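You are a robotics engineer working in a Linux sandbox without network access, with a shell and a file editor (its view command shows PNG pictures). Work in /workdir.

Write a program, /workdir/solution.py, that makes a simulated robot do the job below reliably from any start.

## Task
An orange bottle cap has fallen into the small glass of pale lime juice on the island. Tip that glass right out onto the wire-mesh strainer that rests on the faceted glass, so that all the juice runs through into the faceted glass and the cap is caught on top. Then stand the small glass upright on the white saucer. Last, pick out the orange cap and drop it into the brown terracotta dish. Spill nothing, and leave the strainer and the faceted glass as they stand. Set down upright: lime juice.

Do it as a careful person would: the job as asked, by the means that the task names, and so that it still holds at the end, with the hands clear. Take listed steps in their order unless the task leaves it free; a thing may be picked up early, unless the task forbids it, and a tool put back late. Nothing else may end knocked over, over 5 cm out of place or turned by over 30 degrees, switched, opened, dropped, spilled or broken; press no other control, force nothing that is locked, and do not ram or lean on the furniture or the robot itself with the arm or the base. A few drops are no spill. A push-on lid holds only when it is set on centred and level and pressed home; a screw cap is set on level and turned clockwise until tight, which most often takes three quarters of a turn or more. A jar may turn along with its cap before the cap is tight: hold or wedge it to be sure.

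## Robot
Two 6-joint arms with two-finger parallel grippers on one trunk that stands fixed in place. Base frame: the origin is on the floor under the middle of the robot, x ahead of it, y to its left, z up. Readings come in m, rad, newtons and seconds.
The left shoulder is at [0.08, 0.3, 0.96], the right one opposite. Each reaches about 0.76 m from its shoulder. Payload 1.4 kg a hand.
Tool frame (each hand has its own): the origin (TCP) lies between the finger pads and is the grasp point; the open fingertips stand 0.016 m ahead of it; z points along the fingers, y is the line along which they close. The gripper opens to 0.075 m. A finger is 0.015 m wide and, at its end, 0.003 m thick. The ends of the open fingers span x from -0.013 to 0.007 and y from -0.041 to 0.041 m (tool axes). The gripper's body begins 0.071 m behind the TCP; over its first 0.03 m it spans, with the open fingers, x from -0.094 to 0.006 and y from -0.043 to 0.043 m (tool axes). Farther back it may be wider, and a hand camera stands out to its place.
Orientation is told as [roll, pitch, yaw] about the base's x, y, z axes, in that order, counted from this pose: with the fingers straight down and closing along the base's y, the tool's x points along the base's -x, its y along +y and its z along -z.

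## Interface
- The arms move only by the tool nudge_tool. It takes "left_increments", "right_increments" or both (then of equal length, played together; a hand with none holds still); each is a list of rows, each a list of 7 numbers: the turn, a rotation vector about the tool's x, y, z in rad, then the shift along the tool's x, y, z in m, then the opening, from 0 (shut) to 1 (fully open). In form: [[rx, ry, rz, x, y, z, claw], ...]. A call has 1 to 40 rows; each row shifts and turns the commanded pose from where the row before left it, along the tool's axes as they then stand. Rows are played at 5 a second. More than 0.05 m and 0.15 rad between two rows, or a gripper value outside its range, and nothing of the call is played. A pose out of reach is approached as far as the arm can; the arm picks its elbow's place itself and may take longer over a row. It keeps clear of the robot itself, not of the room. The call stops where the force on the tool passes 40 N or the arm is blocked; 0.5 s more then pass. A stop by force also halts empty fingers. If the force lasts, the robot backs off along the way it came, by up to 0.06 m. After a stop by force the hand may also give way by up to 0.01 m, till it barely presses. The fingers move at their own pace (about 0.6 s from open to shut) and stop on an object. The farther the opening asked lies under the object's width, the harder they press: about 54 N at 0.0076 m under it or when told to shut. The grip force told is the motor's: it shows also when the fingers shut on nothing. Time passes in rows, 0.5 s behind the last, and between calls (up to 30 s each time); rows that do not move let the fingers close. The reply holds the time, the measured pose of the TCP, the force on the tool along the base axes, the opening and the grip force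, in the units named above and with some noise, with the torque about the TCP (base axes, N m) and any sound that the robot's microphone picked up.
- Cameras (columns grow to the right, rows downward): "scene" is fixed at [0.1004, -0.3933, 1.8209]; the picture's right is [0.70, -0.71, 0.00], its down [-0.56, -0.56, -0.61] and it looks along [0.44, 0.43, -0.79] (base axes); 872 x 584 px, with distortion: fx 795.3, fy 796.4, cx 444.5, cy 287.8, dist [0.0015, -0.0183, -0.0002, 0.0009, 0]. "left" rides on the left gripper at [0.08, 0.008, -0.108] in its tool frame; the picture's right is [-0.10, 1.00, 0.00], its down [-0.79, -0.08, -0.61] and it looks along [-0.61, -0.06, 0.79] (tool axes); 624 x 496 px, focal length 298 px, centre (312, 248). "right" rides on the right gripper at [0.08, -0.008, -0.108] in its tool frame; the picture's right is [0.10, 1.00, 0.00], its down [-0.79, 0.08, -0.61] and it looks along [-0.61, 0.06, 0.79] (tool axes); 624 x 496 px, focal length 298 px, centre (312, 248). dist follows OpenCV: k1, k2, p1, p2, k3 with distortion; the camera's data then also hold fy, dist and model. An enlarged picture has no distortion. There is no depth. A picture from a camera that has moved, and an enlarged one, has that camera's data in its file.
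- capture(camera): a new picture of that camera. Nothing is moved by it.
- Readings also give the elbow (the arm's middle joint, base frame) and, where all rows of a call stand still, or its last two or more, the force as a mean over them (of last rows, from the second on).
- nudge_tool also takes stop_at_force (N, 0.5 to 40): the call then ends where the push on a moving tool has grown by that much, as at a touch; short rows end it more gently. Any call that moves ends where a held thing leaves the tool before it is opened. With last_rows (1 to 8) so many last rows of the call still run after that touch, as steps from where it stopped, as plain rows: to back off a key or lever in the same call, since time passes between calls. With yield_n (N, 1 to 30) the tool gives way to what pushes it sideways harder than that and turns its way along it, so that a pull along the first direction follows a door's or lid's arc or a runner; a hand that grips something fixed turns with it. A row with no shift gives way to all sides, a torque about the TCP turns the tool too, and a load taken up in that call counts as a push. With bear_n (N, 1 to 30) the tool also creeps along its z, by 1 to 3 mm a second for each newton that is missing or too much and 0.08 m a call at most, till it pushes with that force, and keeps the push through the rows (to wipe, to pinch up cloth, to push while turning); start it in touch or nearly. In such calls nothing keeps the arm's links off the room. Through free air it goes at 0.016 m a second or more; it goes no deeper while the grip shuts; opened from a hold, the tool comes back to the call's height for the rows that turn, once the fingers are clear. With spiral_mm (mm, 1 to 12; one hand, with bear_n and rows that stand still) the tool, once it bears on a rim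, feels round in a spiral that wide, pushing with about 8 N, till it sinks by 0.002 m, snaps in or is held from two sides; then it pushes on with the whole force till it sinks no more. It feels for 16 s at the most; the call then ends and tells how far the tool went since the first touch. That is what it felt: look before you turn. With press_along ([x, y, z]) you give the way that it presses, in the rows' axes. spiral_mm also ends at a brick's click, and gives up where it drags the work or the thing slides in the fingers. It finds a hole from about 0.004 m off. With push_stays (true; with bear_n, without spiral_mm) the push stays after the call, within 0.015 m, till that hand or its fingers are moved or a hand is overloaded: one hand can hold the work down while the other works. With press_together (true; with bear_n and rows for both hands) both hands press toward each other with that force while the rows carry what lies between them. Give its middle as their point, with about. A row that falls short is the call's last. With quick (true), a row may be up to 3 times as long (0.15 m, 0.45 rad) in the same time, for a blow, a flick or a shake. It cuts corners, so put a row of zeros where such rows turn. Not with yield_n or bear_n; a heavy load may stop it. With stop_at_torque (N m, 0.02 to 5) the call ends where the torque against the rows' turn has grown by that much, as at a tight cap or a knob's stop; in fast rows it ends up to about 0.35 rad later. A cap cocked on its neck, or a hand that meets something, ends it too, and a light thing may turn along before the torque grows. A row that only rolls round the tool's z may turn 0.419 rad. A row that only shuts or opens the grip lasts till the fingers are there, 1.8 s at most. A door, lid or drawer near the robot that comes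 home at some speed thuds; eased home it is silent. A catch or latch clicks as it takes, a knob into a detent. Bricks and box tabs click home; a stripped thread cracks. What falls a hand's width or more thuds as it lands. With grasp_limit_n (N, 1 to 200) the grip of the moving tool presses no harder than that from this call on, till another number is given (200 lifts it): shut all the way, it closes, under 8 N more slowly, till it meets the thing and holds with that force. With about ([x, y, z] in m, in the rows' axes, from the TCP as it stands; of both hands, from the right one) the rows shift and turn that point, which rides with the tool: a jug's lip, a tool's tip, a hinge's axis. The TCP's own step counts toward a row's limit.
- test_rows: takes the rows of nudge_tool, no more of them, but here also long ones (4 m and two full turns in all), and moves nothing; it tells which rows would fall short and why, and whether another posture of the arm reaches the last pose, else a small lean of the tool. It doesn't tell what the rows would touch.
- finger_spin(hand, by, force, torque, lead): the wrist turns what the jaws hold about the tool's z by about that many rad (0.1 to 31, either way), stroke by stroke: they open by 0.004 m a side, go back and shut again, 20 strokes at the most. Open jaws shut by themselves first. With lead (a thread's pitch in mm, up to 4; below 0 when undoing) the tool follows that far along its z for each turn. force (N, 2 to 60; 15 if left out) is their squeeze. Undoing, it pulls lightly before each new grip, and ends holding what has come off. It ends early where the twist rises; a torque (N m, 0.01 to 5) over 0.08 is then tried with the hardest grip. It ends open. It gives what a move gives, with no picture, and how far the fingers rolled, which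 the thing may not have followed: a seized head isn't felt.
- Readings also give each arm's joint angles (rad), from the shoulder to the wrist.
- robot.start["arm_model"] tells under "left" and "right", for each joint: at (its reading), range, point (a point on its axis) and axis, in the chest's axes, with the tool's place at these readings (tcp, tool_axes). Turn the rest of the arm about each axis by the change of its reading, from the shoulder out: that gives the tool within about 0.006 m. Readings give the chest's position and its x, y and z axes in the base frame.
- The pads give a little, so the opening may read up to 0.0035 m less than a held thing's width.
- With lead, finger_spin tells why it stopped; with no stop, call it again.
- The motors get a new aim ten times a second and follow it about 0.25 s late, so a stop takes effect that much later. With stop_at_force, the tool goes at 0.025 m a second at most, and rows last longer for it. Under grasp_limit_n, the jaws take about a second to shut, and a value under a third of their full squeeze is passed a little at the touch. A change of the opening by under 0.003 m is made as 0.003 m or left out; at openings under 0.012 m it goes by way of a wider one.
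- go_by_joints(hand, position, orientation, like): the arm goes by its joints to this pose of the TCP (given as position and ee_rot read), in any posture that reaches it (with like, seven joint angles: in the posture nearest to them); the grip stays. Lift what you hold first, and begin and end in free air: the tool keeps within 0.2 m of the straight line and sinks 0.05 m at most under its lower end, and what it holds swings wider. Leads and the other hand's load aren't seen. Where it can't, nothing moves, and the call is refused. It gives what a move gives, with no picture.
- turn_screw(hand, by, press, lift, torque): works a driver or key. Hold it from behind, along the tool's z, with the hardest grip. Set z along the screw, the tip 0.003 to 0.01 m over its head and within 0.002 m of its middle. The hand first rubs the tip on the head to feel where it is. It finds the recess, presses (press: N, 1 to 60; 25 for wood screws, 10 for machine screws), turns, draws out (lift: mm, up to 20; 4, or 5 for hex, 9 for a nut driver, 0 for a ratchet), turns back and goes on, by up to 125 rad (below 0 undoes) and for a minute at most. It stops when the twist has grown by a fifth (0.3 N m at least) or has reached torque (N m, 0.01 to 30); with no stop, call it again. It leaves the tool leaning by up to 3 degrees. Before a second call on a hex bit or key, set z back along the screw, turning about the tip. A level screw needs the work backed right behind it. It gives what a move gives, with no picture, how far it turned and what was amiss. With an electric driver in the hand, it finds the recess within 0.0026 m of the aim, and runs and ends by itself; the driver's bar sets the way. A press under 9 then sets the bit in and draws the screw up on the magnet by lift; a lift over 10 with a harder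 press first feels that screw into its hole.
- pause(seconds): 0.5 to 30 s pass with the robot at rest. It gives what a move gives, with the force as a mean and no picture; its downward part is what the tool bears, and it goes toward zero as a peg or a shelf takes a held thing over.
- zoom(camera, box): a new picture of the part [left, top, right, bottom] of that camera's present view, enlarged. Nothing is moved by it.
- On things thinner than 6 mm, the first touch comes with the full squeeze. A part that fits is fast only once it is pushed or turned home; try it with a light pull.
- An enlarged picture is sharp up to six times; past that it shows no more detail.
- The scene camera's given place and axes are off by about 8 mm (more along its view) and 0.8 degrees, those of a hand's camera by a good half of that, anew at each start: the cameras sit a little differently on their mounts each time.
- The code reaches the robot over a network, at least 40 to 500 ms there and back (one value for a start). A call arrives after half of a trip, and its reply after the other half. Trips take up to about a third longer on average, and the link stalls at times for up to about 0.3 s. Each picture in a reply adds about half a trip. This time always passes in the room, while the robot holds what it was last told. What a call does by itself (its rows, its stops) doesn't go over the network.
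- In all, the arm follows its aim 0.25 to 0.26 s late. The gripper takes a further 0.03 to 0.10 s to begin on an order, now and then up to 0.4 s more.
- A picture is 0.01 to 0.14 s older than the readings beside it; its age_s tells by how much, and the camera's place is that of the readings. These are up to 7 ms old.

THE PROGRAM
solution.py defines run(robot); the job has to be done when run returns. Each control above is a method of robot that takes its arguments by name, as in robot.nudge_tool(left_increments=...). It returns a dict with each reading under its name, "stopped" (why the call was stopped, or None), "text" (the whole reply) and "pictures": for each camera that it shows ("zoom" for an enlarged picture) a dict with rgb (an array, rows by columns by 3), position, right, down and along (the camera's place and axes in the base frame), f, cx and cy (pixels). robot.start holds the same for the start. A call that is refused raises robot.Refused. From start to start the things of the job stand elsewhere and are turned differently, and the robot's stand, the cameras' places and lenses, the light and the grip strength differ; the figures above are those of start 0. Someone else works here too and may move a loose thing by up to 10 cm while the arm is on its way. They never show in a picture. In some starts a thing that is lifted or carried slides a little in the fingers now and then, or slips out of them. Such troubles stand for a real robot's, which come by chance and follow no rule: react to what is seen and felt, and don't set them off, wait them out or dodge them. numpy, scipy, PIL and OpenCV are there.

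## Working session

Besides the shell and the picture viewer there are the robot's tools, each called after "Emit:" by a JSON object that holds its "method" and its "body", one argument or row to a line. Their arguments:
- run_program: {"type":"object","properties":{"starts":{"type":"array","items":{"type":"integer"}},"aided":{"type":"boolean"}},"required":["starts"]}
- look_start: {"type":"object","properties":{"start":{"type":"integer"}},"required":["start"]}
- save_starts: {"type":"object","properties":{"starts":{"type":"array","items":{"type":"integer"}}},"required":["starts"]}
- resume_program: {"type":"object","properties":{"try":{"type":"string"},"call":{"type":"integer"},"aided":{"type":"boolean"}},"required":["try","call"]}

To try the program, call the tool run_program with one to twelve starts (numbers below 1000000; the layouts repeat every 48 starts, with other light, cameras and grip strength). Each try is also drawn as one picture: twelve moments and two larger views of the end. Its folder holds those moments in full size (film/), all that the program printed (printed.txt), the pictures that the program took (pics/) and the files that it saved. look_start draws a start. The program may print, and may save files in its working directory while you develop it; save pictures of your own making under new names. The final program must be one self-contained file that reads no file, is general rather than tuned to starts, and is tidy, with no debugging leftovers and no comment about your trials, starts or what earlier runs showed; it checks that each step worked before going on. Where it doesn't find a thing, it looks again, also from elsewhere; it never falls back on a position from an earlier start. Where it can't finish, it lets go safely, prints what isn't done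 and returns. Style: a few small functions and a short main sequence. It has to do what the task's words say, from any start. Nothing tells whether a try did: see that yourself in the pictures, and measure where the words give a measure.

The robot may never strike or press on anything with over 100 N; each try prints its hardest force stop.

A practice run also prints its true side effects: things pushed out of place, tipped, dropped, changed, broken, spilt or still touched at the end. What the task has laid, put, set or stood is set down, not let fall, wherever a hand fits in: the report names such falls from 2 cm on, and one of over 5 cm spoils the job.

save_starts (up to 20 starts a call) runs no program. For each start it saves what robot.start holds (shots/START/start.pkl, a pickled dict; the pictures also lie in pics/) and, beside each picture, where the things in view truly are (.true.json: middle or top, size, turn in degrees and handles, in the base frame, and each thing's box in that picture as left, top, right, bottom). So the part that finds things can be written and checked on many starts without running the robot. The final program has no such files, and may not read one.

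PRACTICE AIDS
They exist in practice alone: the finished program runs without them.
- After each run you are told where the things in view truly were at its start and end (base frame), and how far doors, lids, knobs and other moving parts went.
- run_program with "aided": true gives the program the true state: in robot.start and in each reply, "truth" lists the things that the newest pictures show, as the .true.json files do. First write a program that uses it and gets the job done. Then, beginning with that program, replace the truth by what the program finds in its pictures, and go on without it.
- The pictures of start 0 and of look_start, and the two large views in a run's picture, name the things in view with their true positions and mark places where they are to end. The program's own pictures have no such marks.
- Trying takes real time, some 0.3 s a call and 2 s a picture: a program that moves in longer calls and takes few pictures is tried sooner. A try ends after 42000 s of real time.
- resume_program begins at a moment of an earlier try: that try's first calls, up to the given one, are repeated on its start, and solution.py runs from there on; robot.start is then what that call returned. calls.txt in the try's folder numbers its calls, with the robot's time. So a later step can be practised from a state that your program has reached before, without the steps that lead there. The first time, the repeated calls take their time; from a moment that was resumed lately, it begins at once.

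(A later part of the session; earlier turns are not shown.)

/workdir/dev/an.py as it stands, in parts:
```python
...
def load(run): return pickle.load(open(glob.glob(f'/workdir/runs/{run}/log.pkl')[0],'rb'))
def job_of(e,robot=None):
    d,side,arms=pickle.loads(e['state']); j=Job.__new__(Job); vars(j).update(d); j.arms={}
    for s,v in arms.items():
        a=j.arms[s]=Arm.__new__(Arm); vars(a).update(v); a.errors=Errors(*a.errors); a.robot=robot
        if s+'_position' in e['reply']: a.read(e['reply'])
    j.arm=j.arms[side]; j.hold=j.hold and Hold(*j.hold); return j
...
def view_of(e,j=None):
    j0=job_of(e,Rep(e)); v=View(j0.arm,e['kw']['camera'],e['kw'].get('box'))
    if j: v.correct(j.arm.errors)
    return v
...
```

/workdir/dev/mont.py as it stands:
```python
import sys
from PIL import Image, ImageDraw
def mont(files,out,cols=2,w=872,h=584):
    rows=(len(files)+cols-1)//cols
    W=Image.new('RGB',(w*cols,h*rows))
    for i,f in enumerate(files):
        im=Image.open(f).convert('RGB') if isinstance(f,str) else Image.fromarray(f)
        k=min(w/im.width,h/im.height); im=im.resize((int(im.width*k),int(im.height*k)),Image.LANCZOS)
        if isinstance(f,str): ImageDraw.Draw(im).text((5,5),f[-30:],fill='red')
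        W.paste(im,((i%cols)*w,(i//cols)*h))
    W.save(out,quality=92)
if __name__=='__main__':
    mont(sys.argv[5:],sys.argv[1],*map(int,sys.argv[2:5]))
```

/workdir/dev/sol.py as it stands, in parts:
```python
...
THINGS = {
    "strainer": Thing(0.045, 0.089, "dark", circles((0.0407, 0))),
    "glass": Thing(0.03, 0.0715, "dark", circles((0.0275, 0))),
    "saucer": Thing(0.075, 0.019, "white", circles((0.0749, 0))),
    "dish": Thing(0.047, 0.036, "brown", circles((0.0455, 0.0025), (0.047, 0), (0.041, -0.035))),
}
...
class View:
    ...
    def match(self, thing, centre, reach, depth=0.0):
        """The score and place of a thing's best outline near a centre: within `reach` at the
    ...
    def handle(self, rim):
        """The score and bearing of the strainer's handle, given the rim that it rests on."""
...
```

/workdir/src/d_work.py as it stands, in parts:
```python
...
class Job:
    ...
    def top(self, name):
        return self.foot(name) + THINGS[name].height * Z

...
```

View /workdir/dev/m0.jpg

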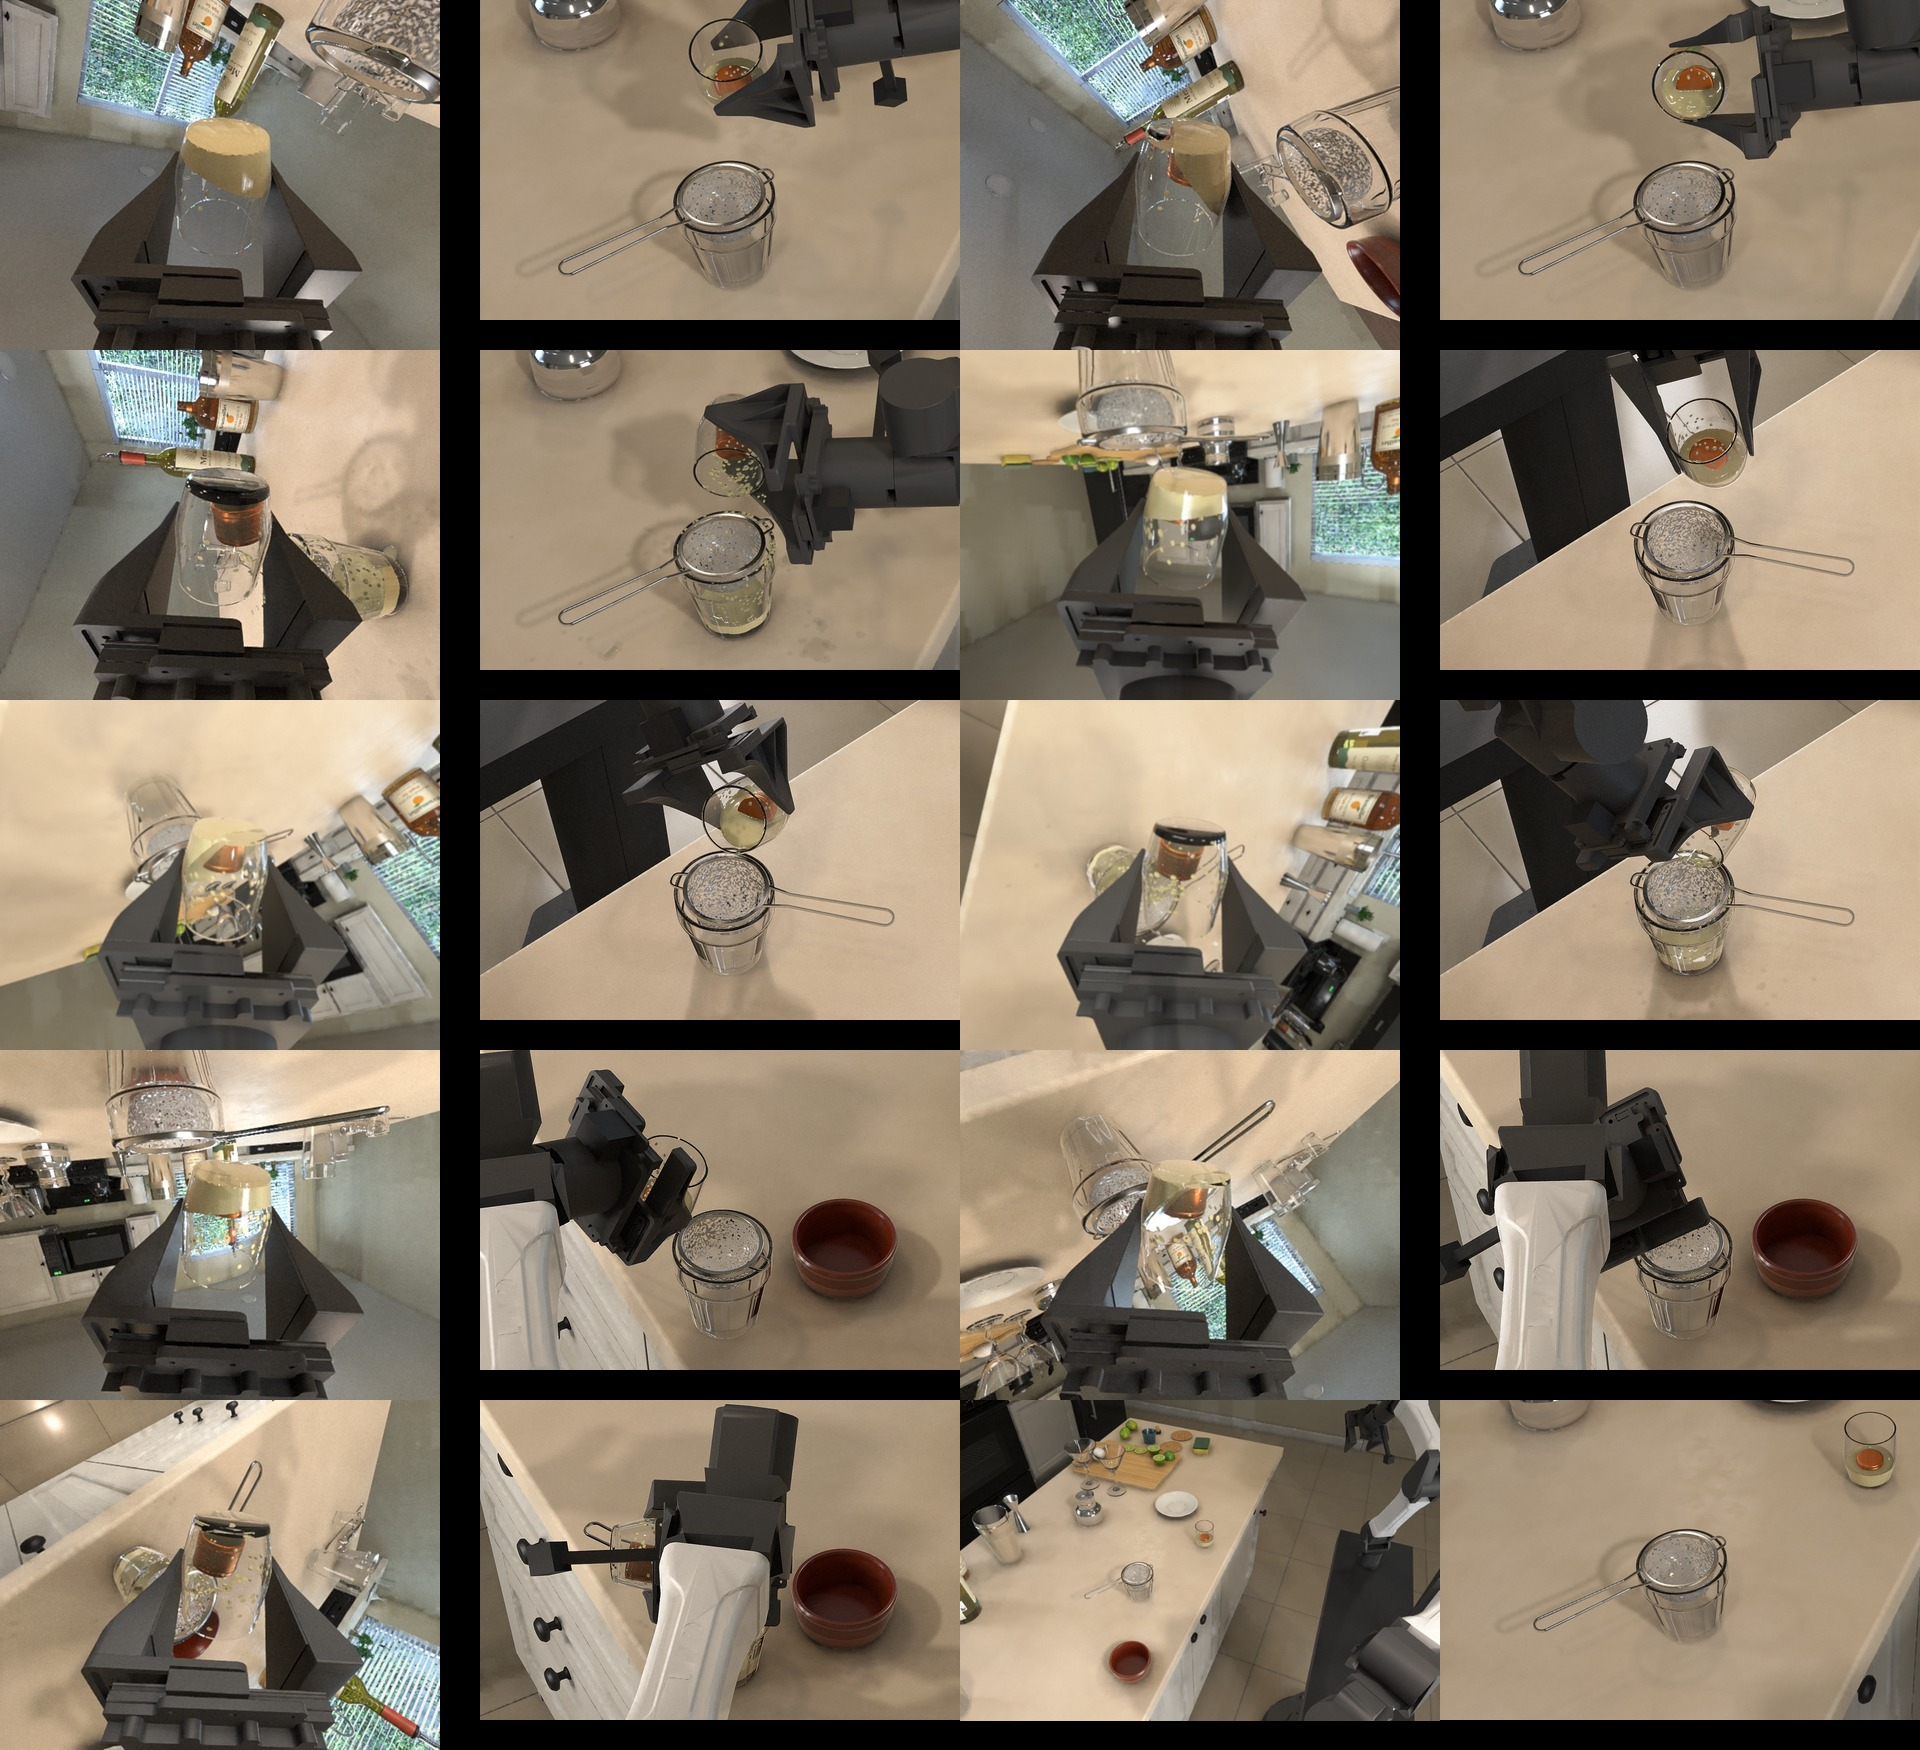

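```bash
cd /workdir/dev; cat > v11.py <<'E'
from an import *
from mont import mont
pic=lambda e:list(e['reply']['pictures'].values())[0]['rgb']
ims=[]
for s in (26,9,23,0,2,10,24,44):
    L=load('011_start%d'%s); j=job_of(L[-1]); v=view_of(L[3],j); sc,c=v.match(THINGS['strainer'],j.top('strainer'),0.006,0.04); 
    v0=view_of(L[3]); sc0,c0=v0.match(THINGS['strainer'],j.top('strainer'),0.04,0.04)
    print(s,round(sc,2),np.round(v.handle(c),2),round(sc0,2),'%.2f'%v0.handle(c0)[0], 'other %.2f %.2f'%(v.handle(c+[0.03,0.03,0])[0],v.handle(c+[-0.04,0.03,0])[0]))
    ims+=[pic(e) for e in L if 'strain_juice' in e['stack'][-2:] and (e['call']=='zoom')][-1:]
mont([i[100:,150:722] for i in ims],'m0.jpg',4,480,406)
E
python v11.py
```

```text
26 0.7 [0.2 1. ] 0.69 0.22 other 0.09 0.11
9 0.71 [0.6 0.7] 0.69 0.64 other 0.21 0.19
23 0.67 [0.8 2. ] 0.65 0.77 other 0.16 0.16
0 0.71 [ 0.5 -2.8] 0.7 0.53 other 0.22 0.16
2 0.63 [0.4 1. ] 0.62 0.38 other 0.19 0.15
10 0.71 [0.7 0. ] 0.7 0.64 other 0.12 0.15
24 0.69 [ 0.5 -2.4] 0.68 0.54 other 0.33 0.15
44 0.7 [ 0.7 -0.8] 0.7 0.65 other 0.15 0.23
```

View /workdir/dev/m0.jpg

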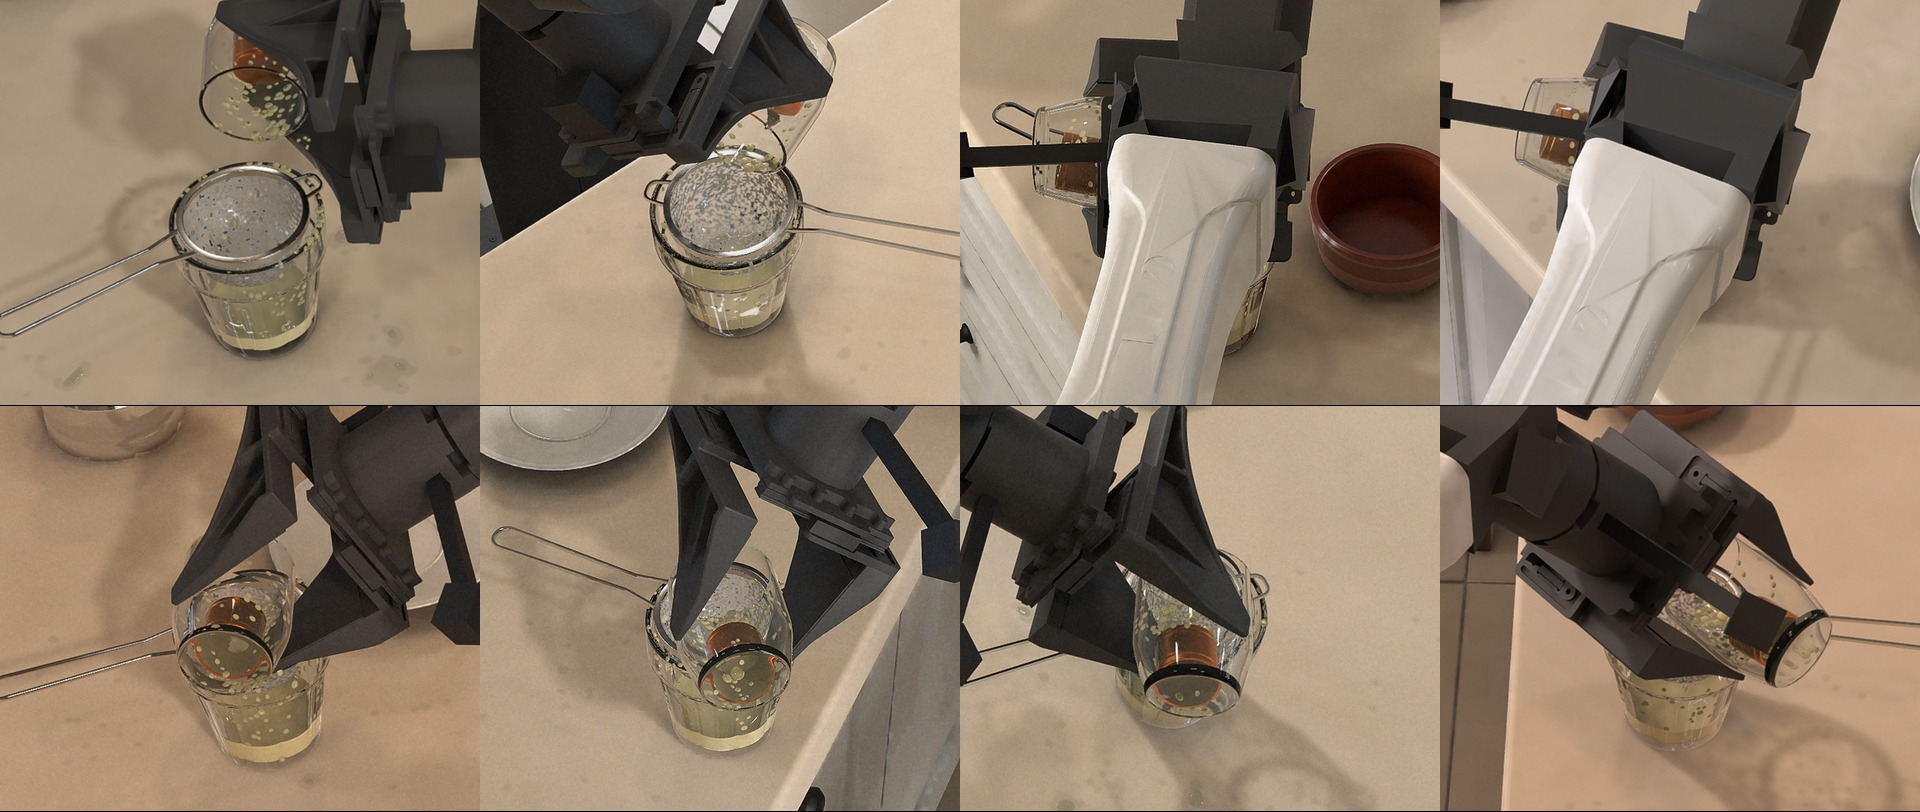

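```bash
cd /workdir/src; cat build.sh ed.py; cat a_geom.py b_arm.py
```

```text
cd /workdir/src; cat [a-z]_*.py > ../dev/sol.py
if [ "$1" = clean ]; then cp ../dev/sol.py ../solution.py; else cat ../dev/sol.py dbg.py $1 > ../solution.py; fi
def sub(f,a,b,n=1):
    s=open('/workdir/src/'+f).read(); assert s.count(a)>=1,(f,a); assert n==0 or s.count(a)==n,(f,a,s.count(a)); open('/workdir/src/'+f,'w').write(s.replace(a,b))
def fn(f,name,new):
    import re
    s=open('/workdir/src/'+f).read(); m=re.search(r'^( *)def %s\(.*?\n(?=\n+(?:\1|)[^ \n]|\n*\Z)'%name,s,re.S|re.M); assert m,(f,name)
    open('/workdir/src/'+f,'w').write(s[:m.start()]+new.strip('\n')+'\n'+s[m.end():])
"""Strain the lime juice, stand its glass on the saucer and put the bottle cap in the dish."""
from collections import namedtuple

import cv2
import numpy as np
from scipy.optimize import least_squares
from scipy.spatial.transform import Rotation


class Trouble(Exception):
    """A step did not go as planned."""


# ------------------------------------------------------------------ geometry

X, Y, Z = np.eye(3)
DEG = np.pi / 180


def norm(v):
    return np.linalg.norm(v, axis=-1)


def unit(v):
    return v / norm(v)[..., None]


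def span(reach, step):
    count = round(reach / step)
    return np.arange(-count, count + 1) * step


def grid(*values):
    return np.stack(np.meshgrid(*values, indexing="ij"), -1).reshape(-1, len(values))


def turn(axis, angle=1.0):
    vector = np.multiply.outer(angle, axis)
    return Rotation.from_rotvec(vector.reshape(-1, 3)).as_matrix().reshape(vector.shape + (3,))


def aim(pitch, yaw=0.0):
    """Tool axes with the fingers pointing `pitch` below level and closing sideways."""
    return turn(Z, yaw) @ turn(Y, np.pi / 2 + pitch)


def bearing(v):
    return np.arctan2(v[..., 1], v[..., 0])


def placed(points, position, axes):
    return position[..., None, :] + points @ axes.swapaxes(-1, -2)


def circles(*rings, count=180):
    """Points on level circles, each given as (radius, height)."""
    around = turn(Z, np.arange(count) * 2 * np.pi / count)
    return np.concatenate([around @ [radius, 0, height] for radius, height in rings])


# ------------------------------------------------------------------ the arms

BASES = {"left": np.array([0.06, 0.3, 0.96]), "right": np.array([0.06, -0.3, 0.96])}
SHOULDER, UPPER, FORE, BEND, LINK, HAND, CRANK = 0.02, 0.264, 0.2522, 0.2402, 0.0738, 0.1667, 0.044
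LOWEST = np.array([-1.4, -1.3, 0.5, -1.4, -1.35, -2.0])
HIGHEST = np.array([1.4, 1.9, 2.92, 1.4, 1.35, 2.0])
FRICTION = np.array([0.005, 0.007, 0.005, 0.006, 0.006, 0.006])
BACKLASH = np.array([0.002, 0, 0, 0, 0.001, 0.002])
SAG = np.array([0, 0.008, 0.004, 0.005, 0, 0])
OPEN = 0.075
# A finger from its tip to its root, in tool axes: z, the x of its sloping edge, its thickness.
FINGER = [(0.015, -0.006, 0.003), (0.007, -0.012, 0.004), (0.0, -0.018, 0.006),
          (-0.012, -0.03, 0.009), (-0.024, -0.042, 0.013), (-0.035, -0.053, 0.018),
          (-0.05, -0.094, 0.025), (-0.068, -0.094, 0.026)]

# What the readings get wrong, and how large each part tends to be.
Errors = namedtuple("Errors", "joints stand hand_shift hand_turn scene_shift scene_turn")
USUAL_ERRORS = Errors(np.array([0.7, 1, 1, 3, 1.5, 2.5]) * DEG, np.array([0.005, 0.005, 0.001]),
                      np.full(3, 0.005), np.full(3, 0.006), np.full(3, 0.015), np.full(3, 0.012))


def forward(q):
    """TCP, tool axes, elbow, wrist and wrist axes for joint angles, from the arm's base."""
    q = np.moveaxis(q, -1, 0)
    plane = turn(Z, q[0])
    elbow = SHOULDER * plane[..., 0] + UPPER * (plane @ turn(Y, q[1]))[..., 2]
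    wrist = elbow + FORE * (plane @ turn(Y, q[1] + q[2] - BEND))[..., 2]
    link = plane @ turn(Y, q[1] + q[2] + q[3])
    axes = link @ turn(X, q[4]) @ turn(Z, q[5])
    return wrist + LINK * link[..., 2] + axes @ [CRANK, 0, HAND], axes, elbow, wrist, link


def inverse(position, axes):
    knuckle = position - axes @ [CRANK, 0, HAND]
    swing = bearing(knuckle)
    local = turn(Z, -swing) @ axes
    slope = np.arctan2(-local[..., 2, 2], local[..., 0, 2]) + np.pi / 2
    rest = turn(Y, -slope) @ local
    out = norm(knuckle[..., :2]) - SHOULDER - LINK * np.sin(slope)
    up = knuckle[..., 2] - LINK * np.cos(slope)
    fold = np.arccos(np.clip((out**2 + up**2 - UPPER**2 - FORE**2) / (2 * UPPER * FORE), -1, 1))
    lean = np.arctan2(out, up) - np.arctan2(FORE * np.sin(fold), UPPER + FORE * np.cos(fold))
    return np.stack([swing, lean, fold + BEND, slope - lean - fold - BEND,
                     np.arctan2(-rest[..., 1, 2], rest[..., 2, 2]),
                     np.arctan2(-rest[..., 0, 1], rest[..., 0, 0])], -1)


def tool_pose(q, base, errors):
    position, axes = forward(q)[:2]
    stand = turn(errors.stand)
    return base + position @ stand.T, stand @ axes


def hand_balls(width):
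    """The fingers, palm, wrist and camera as balls (x, y, z, radius) in tool axes."""
    fingers = [(x, side * (width / 2 + thick), z, 0) for z, edge, thick in FINGER
               for x in np.linspace(edge, 0.006, int(-edge / 0.014) + 2) for side in (-1, 1)]
    palm = grid(np.linspace(-0.09, 0.002, 5), span(0.04, 0.02), [-0.076], [0.012])
    wrist = grid([-CRANK], [0], [-0.11, -0.14, -0.17], [0.033])
    stalk = grid(np.linspace(0, 0.065, 5), [0], [-0.12], [0.008])
    return np.vstack([fingers, palm, wrist, stalk, (-0.084, 0, -0.1, 0.012), (0.087, 0, -0.118, 0.02)])


class Arm:
    """One arm, steered by its true joint angles: the readings plus the calibrated errors."""

    def __init__(self, robot, side):
        self.robot, self.side, self.base = robot, side, BASES[side]
        self.errors = Errors(*(0 * part for part in USUAL_ERRORS))
        self.rest = np.array([np.sign(self.base[1]), -0.35, 1.6, 1.25, 0, 0])
        self.heading = np.zeros(6)  # the way each joint was last driven, from -1 to 1
        self.slack = np.zeros(6)    # where each motor stands in its backlash, from -1 to 1
        self.opening = OPEN
        self.read(robot.start)

    def read(self, reply):
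        axes = Rotation.from_euler("xyz", reply[self.side + "_ee_rot"]).as_matrix() * [-1, 1, -1]
        self.motors = inverse(reply[self.side + "_position"] - self.base, axes)
        self.width = reply[self.side + "_width"]

    @property
    def q(self):
        slopes = np.cumsum(self.motors) - self.motors[0]
        return self.motors + self.errors.joints + SAG * np.sin(slopes) - BACKLASH * self.slack

    def pose(self, q=None):
        return tool_pose(self.q if q is None else q, self.base, self.errors)

    def solve(self, position, axes):
        stand = turn(self.errors.stand)
        return inverse((position - self.base) @ stand, stand.T @ axes)

    def leeway(self, q):
        """How far the joints are from their limits; below zero a pose is out of reach."""
        motors = q - self.errors.joints
        return np.minimum(motors - LOWEST, HIGHEST - motors).min(-1)

    def play(self, waypoints, speed=1.0):
        """Move the joints evenly through the waypoints, driving them past their friction."""
        path = [self.q]
        for q in waypoints:
            position, axes = forward(np.linspace(path[-1], q, 21))[:2]
            turns = Rotation.from_matrix(axes[:-1].swapaxes(1, 2) @ axes[1:]).magnitude()
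            rows = 20 / speed * max(norm(np.diff(position, axis=0)).max() / 0.03, turns.max() / 0.1)
            path += list(np.linspace(path[-1], q, int(rows) + 2)[1:])
        path = np.array(path) + self.motors - self.q
        headings = [self.heading]
        for step in np.diff(path, axis=0):
            headings.append(np.clip(headings[-1] + step / 0.001, -1, 1))
        self.heading = headings[-1]
        position, axes = forward(path + FRICTION * headings)[:2]
        turns = Rotation.from_matrix(axes[:-1].swapaxes(1, 2) @ axes[1:]).as_rotvec()
        self.send(np.c_[turns, np.einsum("nij,ni->nj", axes[:-1], np.diff(position, axis=0))])
        for step in np.diff([*path[:-1], self.motors], axis=0):
            self.slack = np.clip(self.slack + step / BACKLASH.max(), -1, 1)

    def send(self, rows, **options):
        rows = np.c_[rows, np.full(len(rows), self.opening / OPEN)].tolist()
        for first in range(0, len(rows), 40):
            reply = self.robot.nudge_tool(**{self.side + "_increments": rows[first:first + 40]}, **options)
            self.read(reply)
            if reply["stopped"]:
                raise Trouble(reply["stopped"])

    def follow(self, waypoints, speed):
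        """Go on from the first waypoint, making up half of the lag at each of the others."""
        for last, q in zip(waypoints, waypoints[1:]):
            self.play([q + (self.q - last) / 2], speed)

    def miss(self, q):
        return norm(self.pose(q)[0] - self.pose()[0])

    def settle(self, q, within=0.0015, tries=5):
        for _ in range(tries):
            if self.miss(q) > within:
                self.play([q], 0.4)

    def grip(self, opening, force=200):
        self.opening = opening
        self.send(np.zeros((3, 6)), grasp_limit_n=force)
```

```bash
cd /workdir/src; cat c_view.py d_work.py
```

```text
# ------------------------------------------------------------------ pictures

# Each thing: its radius and height, the layer of a picture in which it stands out, and the
# points whose outline is looked for, counted from the middle of its top.
Thing = namedtuple("Thing", "radius height layer shape")
THINGS = {
    "strainer": Thing(0.045, 0.089, "dark", circles((0.0407, 0))),
    "glass": Thing(0.03, 0.0715, "dark", circles((0.0275, 0))),
    "saucer": Thing(0.075, 0.019, "white", circles((0.0749, 0))),
    "dish": Thing(0.047, 0.036, "brown", circles((0.0455, 0.0025), (0.047, 0), (0.041, -0.035))),
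}
FINGERTIPS = np.array([[0.006, -0.039, 0.015], [0.006, 0.039, 0.015]])
HANDLE = np.array([(x, side * (0.0046 + 0.025 * x), 0.003)
                   for x in np.linspace(0.056, 0.136, 14) for side in (-1, 1)])


class View:
    """A picture and the calibrated pose of its camera."""

    def __init__(self, arm, camera, box=None):
        reply = arm.robot.zoom(camera=camera, box=box) if box else arm.robot.capture(camera=camera)
        self.arm, self.camera = arm, camera
        self.data = reply["pictures"]["zoom" if box else camera]
        red, green, blue = np.moveaxis(self.data["rgb"].astype(np.float32), -1, 0)
        self.size = np.array(red.shape[::-1])
        self.layers = {"dark": -green / 25, "light": green / 25, "white": (blue - 0.85 * red) / 12,
                       "brown": (red - 1.3 * green) / 20, "beige": (2 * red - 1.5 * blue) / 50,
                       "orange": np.minimum(red - green, green - blue) / 20}
        self.mount = np.array(self.data["position"])
        self.mount_axes = np.column_stack([self.data[key] for key in ("right", "down", "along")])
        if camera != "scene":
            position, axes = forward(arm.motors)[:2]
            self.mount, self.mount_axes = (self.mount - arm.base - position) @ axes, axes.T @ self.mount_axes
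        self.joints = arm.q - arm.errors.joints
        self.correct(arm.errors)

    def correct(self, errors):
        if self.camera == "scene":
            self.place = self.mount + errors.scene_shift
            self.axes = turn(errors.scene_turn) @ self.mount_axes
        else:
            self.tool = position, axes = tool_pose(self.joints + errors.joints, self.arm.base, errors)
            self.place = position + axes @ (self.mount + errors.hand_shift)
            self.axes = axes @ turn(errors.hand_turn) @ self.mount_axes

    def local(self, points):
        return (points - self.place) @ self.axes

    def pixels(self, points):
        local, data = self.local(points).astype(np.float32), self.data
        x, y = np.moveaxis(local[..., :2] / np.maximum(local[..., 2:], 0.01), -1, 0)
        if "dist" in data:
            k1, k2, p1, p2, k3 = map(float, data["dist"])
            r2 = np.minimum(x * x + y * y, 2)
            k = 1 + r2 * (k1 + r2 * (k2 + r2 * k3)) + 2 * (p1 * y + p2 * x)
            x, y = x * k + p2 * r2, y * k + p1 * r2
        column, row = data["cx"] + data["f"] * x, data["cy"] + data.get("fy", data["f"]) * y
        return np.stack([column, row], -1).astype(np.float32)

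    def ray(self, column, row):
        return unit(self.axes @ [column - self.data["cx"], row - self.data["cy"], self.data["f"]])

    def shows(self, point):
        pixel = self.pixels(point)
        return (pixel > 0).all() and (pixel < self.size).all() and unit(self.place - point)[2] > 0.2

    def zoom(self, point, radius):
        """A new, enlarged picture of the surroundings of a point."""
        share = np.clip(2 * radius * self.data["f"] / self.local(point)[2] / self.size[1], 1 / 6, 1)
        corner = np.clip(self.pixels(point) - share * self.size / 2, 0, (1 - share) * self.size)
        return View(self.arm, self.camera, [int(v) for v in (*corner, *(corner + share * self.size))])

    def contrast(self, layer, points, normals, step):
        """From 0 to 1, how clearly a thin line or an edge runs through each set of points."""
        scale = self.data["f"] / norm(points.reshape(-1, 3)[::7].mean(0) - self.place)
        image = cv2.GaussianBlur(self.layers[layer], (0, 0), max(0.6 * step * scale, 0.0005 * scale, 0.5))
        gap = max(0.002 + step / 2, 1.5 / scale) * normals

        def at(offset):
            return cv2.remap(image, self.pixels(points + offset), None, cv2.INTER_LINEAR, borderValue=np.nan)

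        line = layer in ("dark", "light")
        rise = np.fmax(at(0) - np.maximum(at(-gap), at(gap)) if line else at(-gap / 2) - at(gap / 2), 0)
        return (rise / (1 + rise)).mean(-1)

    def match(self, thing, centre, reach, depth=0.0):
        """The score and place of a thing's best outline near a centre: within `reach` at the
        same height or, given a `depth`, across the line of sight and that far along it."""
        ray = unit(centre - self.place)
        side = unit(np.cross(ray, Z))
        frame = np.array([side, np.cross(ray, side), ray])
        normals = circles((1, 0), count=48) @ frame
        outline = thing.shape[(thing.shape @ normals.T).argmax(0)]
        stretch = norm(centre - self.place) / thing.radius
        for step in (0.002, 0.0007, 0.0002):
            shifts = grid(span(reach, step), span(reach, step), span(depth, step * stretch))
            centres = centre + (shifts @ frame if depth else shifts)
            scores = self.contrast(thing.layer, centres[:, None] + outline, normals, step)
            centre, reach = centres[scores.argmax()], 1.5 * step
            depth = min(depth, reach * stretch)
        return scores.max(), centre

    def handle(self, rim):
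        """The score and bearing of the strainer's handle, given the rim that it rests on."""
        angles = span(np.pi, 0.5 * DEG)
        turns = turn(Z, angles)
        scores = np.max([sum(self.contrast(layer, placed(HANDLE + aside * Y, rim, turns), turns[:, None, :, 1], 0.001)
                             for layer in ("dark", "light")) for aside in span(0.004, 0.002)], 0)
        return scores.max(), angles[scores.argmax()]


# ------------------------------------------------------------------ the workplace

MARGIN = 0.025
SLAB = 0.035
# Kinds of posture to look from: near and far, with the wrist straight, bent and rolled.
LOOKOUTS = [(0, -0.2, 1.3, 1.1, 0, -1.5), (0, -0.3, 1.6, 1.2, 0, 0), (0, 0.1, 1.4, 0.6, -0.5, 1.5),
            (0, 0.6, 0.7, 1.0, 0, 0), (0, 0.8, 0.7, 0.5, 0.6, -1.7), (0, 0.3, 1.7, -0.2, 0.5, -1.7)]
GLASS_BALLS = np.c_[circles((0.028, 0.072), (0.029, 0.05), (0.03, 0.025), (0.024, 0), count=12), np.zeros(48)]

# A hold on the glass: the fingers' pitch and their height over its foot.
Hold = namedtuple("Hold", "pitch height")
AHEAD = 0.004  # the held glass's middle lies this far ahead of the TCP


def beyond(out, up):
    """The distance from a solid, given the distances beyond its side and above its top."""
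    return np.where((out > 0) & (up > 0), np.hypot(out, up), np.maximum(out, up))


def glass_in_hand(hold):
    """The foot and the axes of the held glass, in tool axes."""
    axes = aim(hold.pitch).T
    return axes @ [AHEAD, 0, -hold.height], axes


class Job:
    """What is known about the island and the things on it, as the working arm measures them."""

    def __init__(self, robot):
        self.arms = {side: Arm(robot, side) for side in BASES}
        self.arm = self.arms["right"]
        self.table = 0.92
        self.edge = 0.0, X  # the island's top lies where point @ edge[1] > edge[0]
        self.spots = {}     # where each thing stands, with z = 0
        self.handle = 0.0
        self.hold = None

    def foot(self, name):
        return self.spots[name] + self.table * Z

    def top(self, name):
        return self.foot(name) + THINGS[name].height * Z

    def distance(self, points, ignore=()):
        """From each point to the island or the nearest thing on it."""
        up = points[..., 2] - self.table
        gaps = [beyond(self.edge[0] - points @ self.edge[1], up)]
        for name in self.spots.keys() - set(ignore):
            out = norm(points[..., :2] - self.spots[name][:2]) - THINGS[name].radius
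            gaps.append(beyond(out, up - THINGS[name].height - 0.004))
        if "strainer" in self.spots and "handle" not in ignore:
            along, offset = turn(Z, self.handle)[:, 0], points - self.top("strainer")
            gaps.append(norm(offset - np.clip(offset @ along, 0.05, 0.136)[..., None] * along) - 0.009)
        return np.min(gaps, 0)

    def room(self, q, hold=None, ignore=(), width=OPEN):
        """The least distance of the hand, the wrist and the held glass from their surroundings."""
        balls = hand_balls(0.058 if hold else width)
        if hold:
            balls = np.vstack([balls, np.c_[placed(GLASS_BALLS[:, :3], *glass_in_hand(hold)), GLASS_BALLS[:, 3]]])
        hand = self.distance(placed(balls[:, :3], *self.arm.pose(q)), ignore) - balls[:, 3]
        wrist, link = forward(q)[3:]
        motors = placed(grid([0, -0.035, -0.07], [0], [0, LINK]), self.arm.base + wrist, link)
        return np.minimum(hand.min(-1), self.distance(motors).min(-1) - 0.04)


def detours(arm, q):
    """Postures raised, drawn back, stepped aside and pitched from a given one."""
    position, axes = arm.pose(q)
    plane = turn(Z, q[0])
    changes = grid([0, -0.04, -0.12], [0, -0.06, 0.06], [0, 0.04, 0.08, 0.14], [0, -0.3, 0.3])
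    found = arm.solve(position + changes[:, :3] @ plane.T, turn(plane[:, 1], changes[:, 3]) @ axes)
    return np.vstack([q, found[arm.leeway(found) > 0]])


def travel(job, goal):
    """Move to a posture along a short way that is clear and keeps a held glass upright."""
    arm, start = job.arm, job.arm.q
    ends = [(q, job.room(q, job.hold)) for q in (start, goal)]

    def length(a, b):
        return norm((a - b) * [0.5, 0.4, 0.3, 0.2, 0.15, 0.08])

    def clear(a, b):
        path = np.linspace(a, b, 20)
        need = np.min([np.minimum(room - 0.002 + 0.1 * length(path, q), MARGIN) for q, room in ends], 0)
        good = job.room(path, job.hold) > need
        if job.hold:
            good &= arm.pose(path)[1][..., 2, :] @ glass_in_hand(job.hold)[1][:, 2] > np.cos(32 * DEG)
        return good.all(0)

    outs, ins = detours(arm, start), detours(arm, goal)
    outs, ins = outs[clear(start, outs)], ins[clear(goal, ins)]
    outs, ins = np.repeat(outs, len(ins), 0), np.tile(ins, (len(outs), 1))
    order = np.argsort(length(start, outs) + length(outs, ins) + length(ins, goal))
    for batch in np.array_split(order, len(order) // 60 + 1):
        for best in batch[clear(outs[batch], ins[batch])]:
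            arm.play([outs[best], ins[best]], 0.6 if job.hold else 1.0)
            return arm.settle(goal, 0.003, 3)
    raise Trouble("there is no clear way for the arm")


def viewpoint(job, points, like):
    """A posture of the given kind from which the hand's camera looks down on the points."""
    arm, points = job.arm, np.array(points)[:, None]
    q = np.random.default_rng(0).normal(like, [0.6, 0.12, 0.12, 0.25, 0.25, 0.25], (6000, 6))
    q[:, [4, 5]] *= -np.sign(arm.base[1])
    position, axes = arm.pose(q)
    lens = position + axes @ [0.08, 0, -0.108]
    sight = points - lens
    right, down, along = np.einsum("knj,nji->ikn", sight, axes @ turn(Y, -37.6 * DEG) @ turn(Z, 90 * DEG))
    framed = (abs(right) + 0.06 < 0.95 * along) & (0.06 - down < 0.8 * along) & (down + 0.03 < -0.1 * along)
    worth = (framed * np.clip(-unit(sight)[..., 2] - 0.2, 0, 0.45) / np.maximum(norm(sight), 0.3)).sum(0)
    safe = ((np.minimum(position, lens)[:, 2] > job.table + 0.16) & (lens[:, 0] > 0.22) & (arm.leeway(q) > 0.03)
            & ((norm((position - points)[..., :2]).min(0) < 0.15) | (norm((position - arm.base)[:, :2]) < 0.5)))
    return next(q[i] for i in np.argsort(-(worth + 1) * safe) if job.room(q[i]) > 1.5 * MARGIN)
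```

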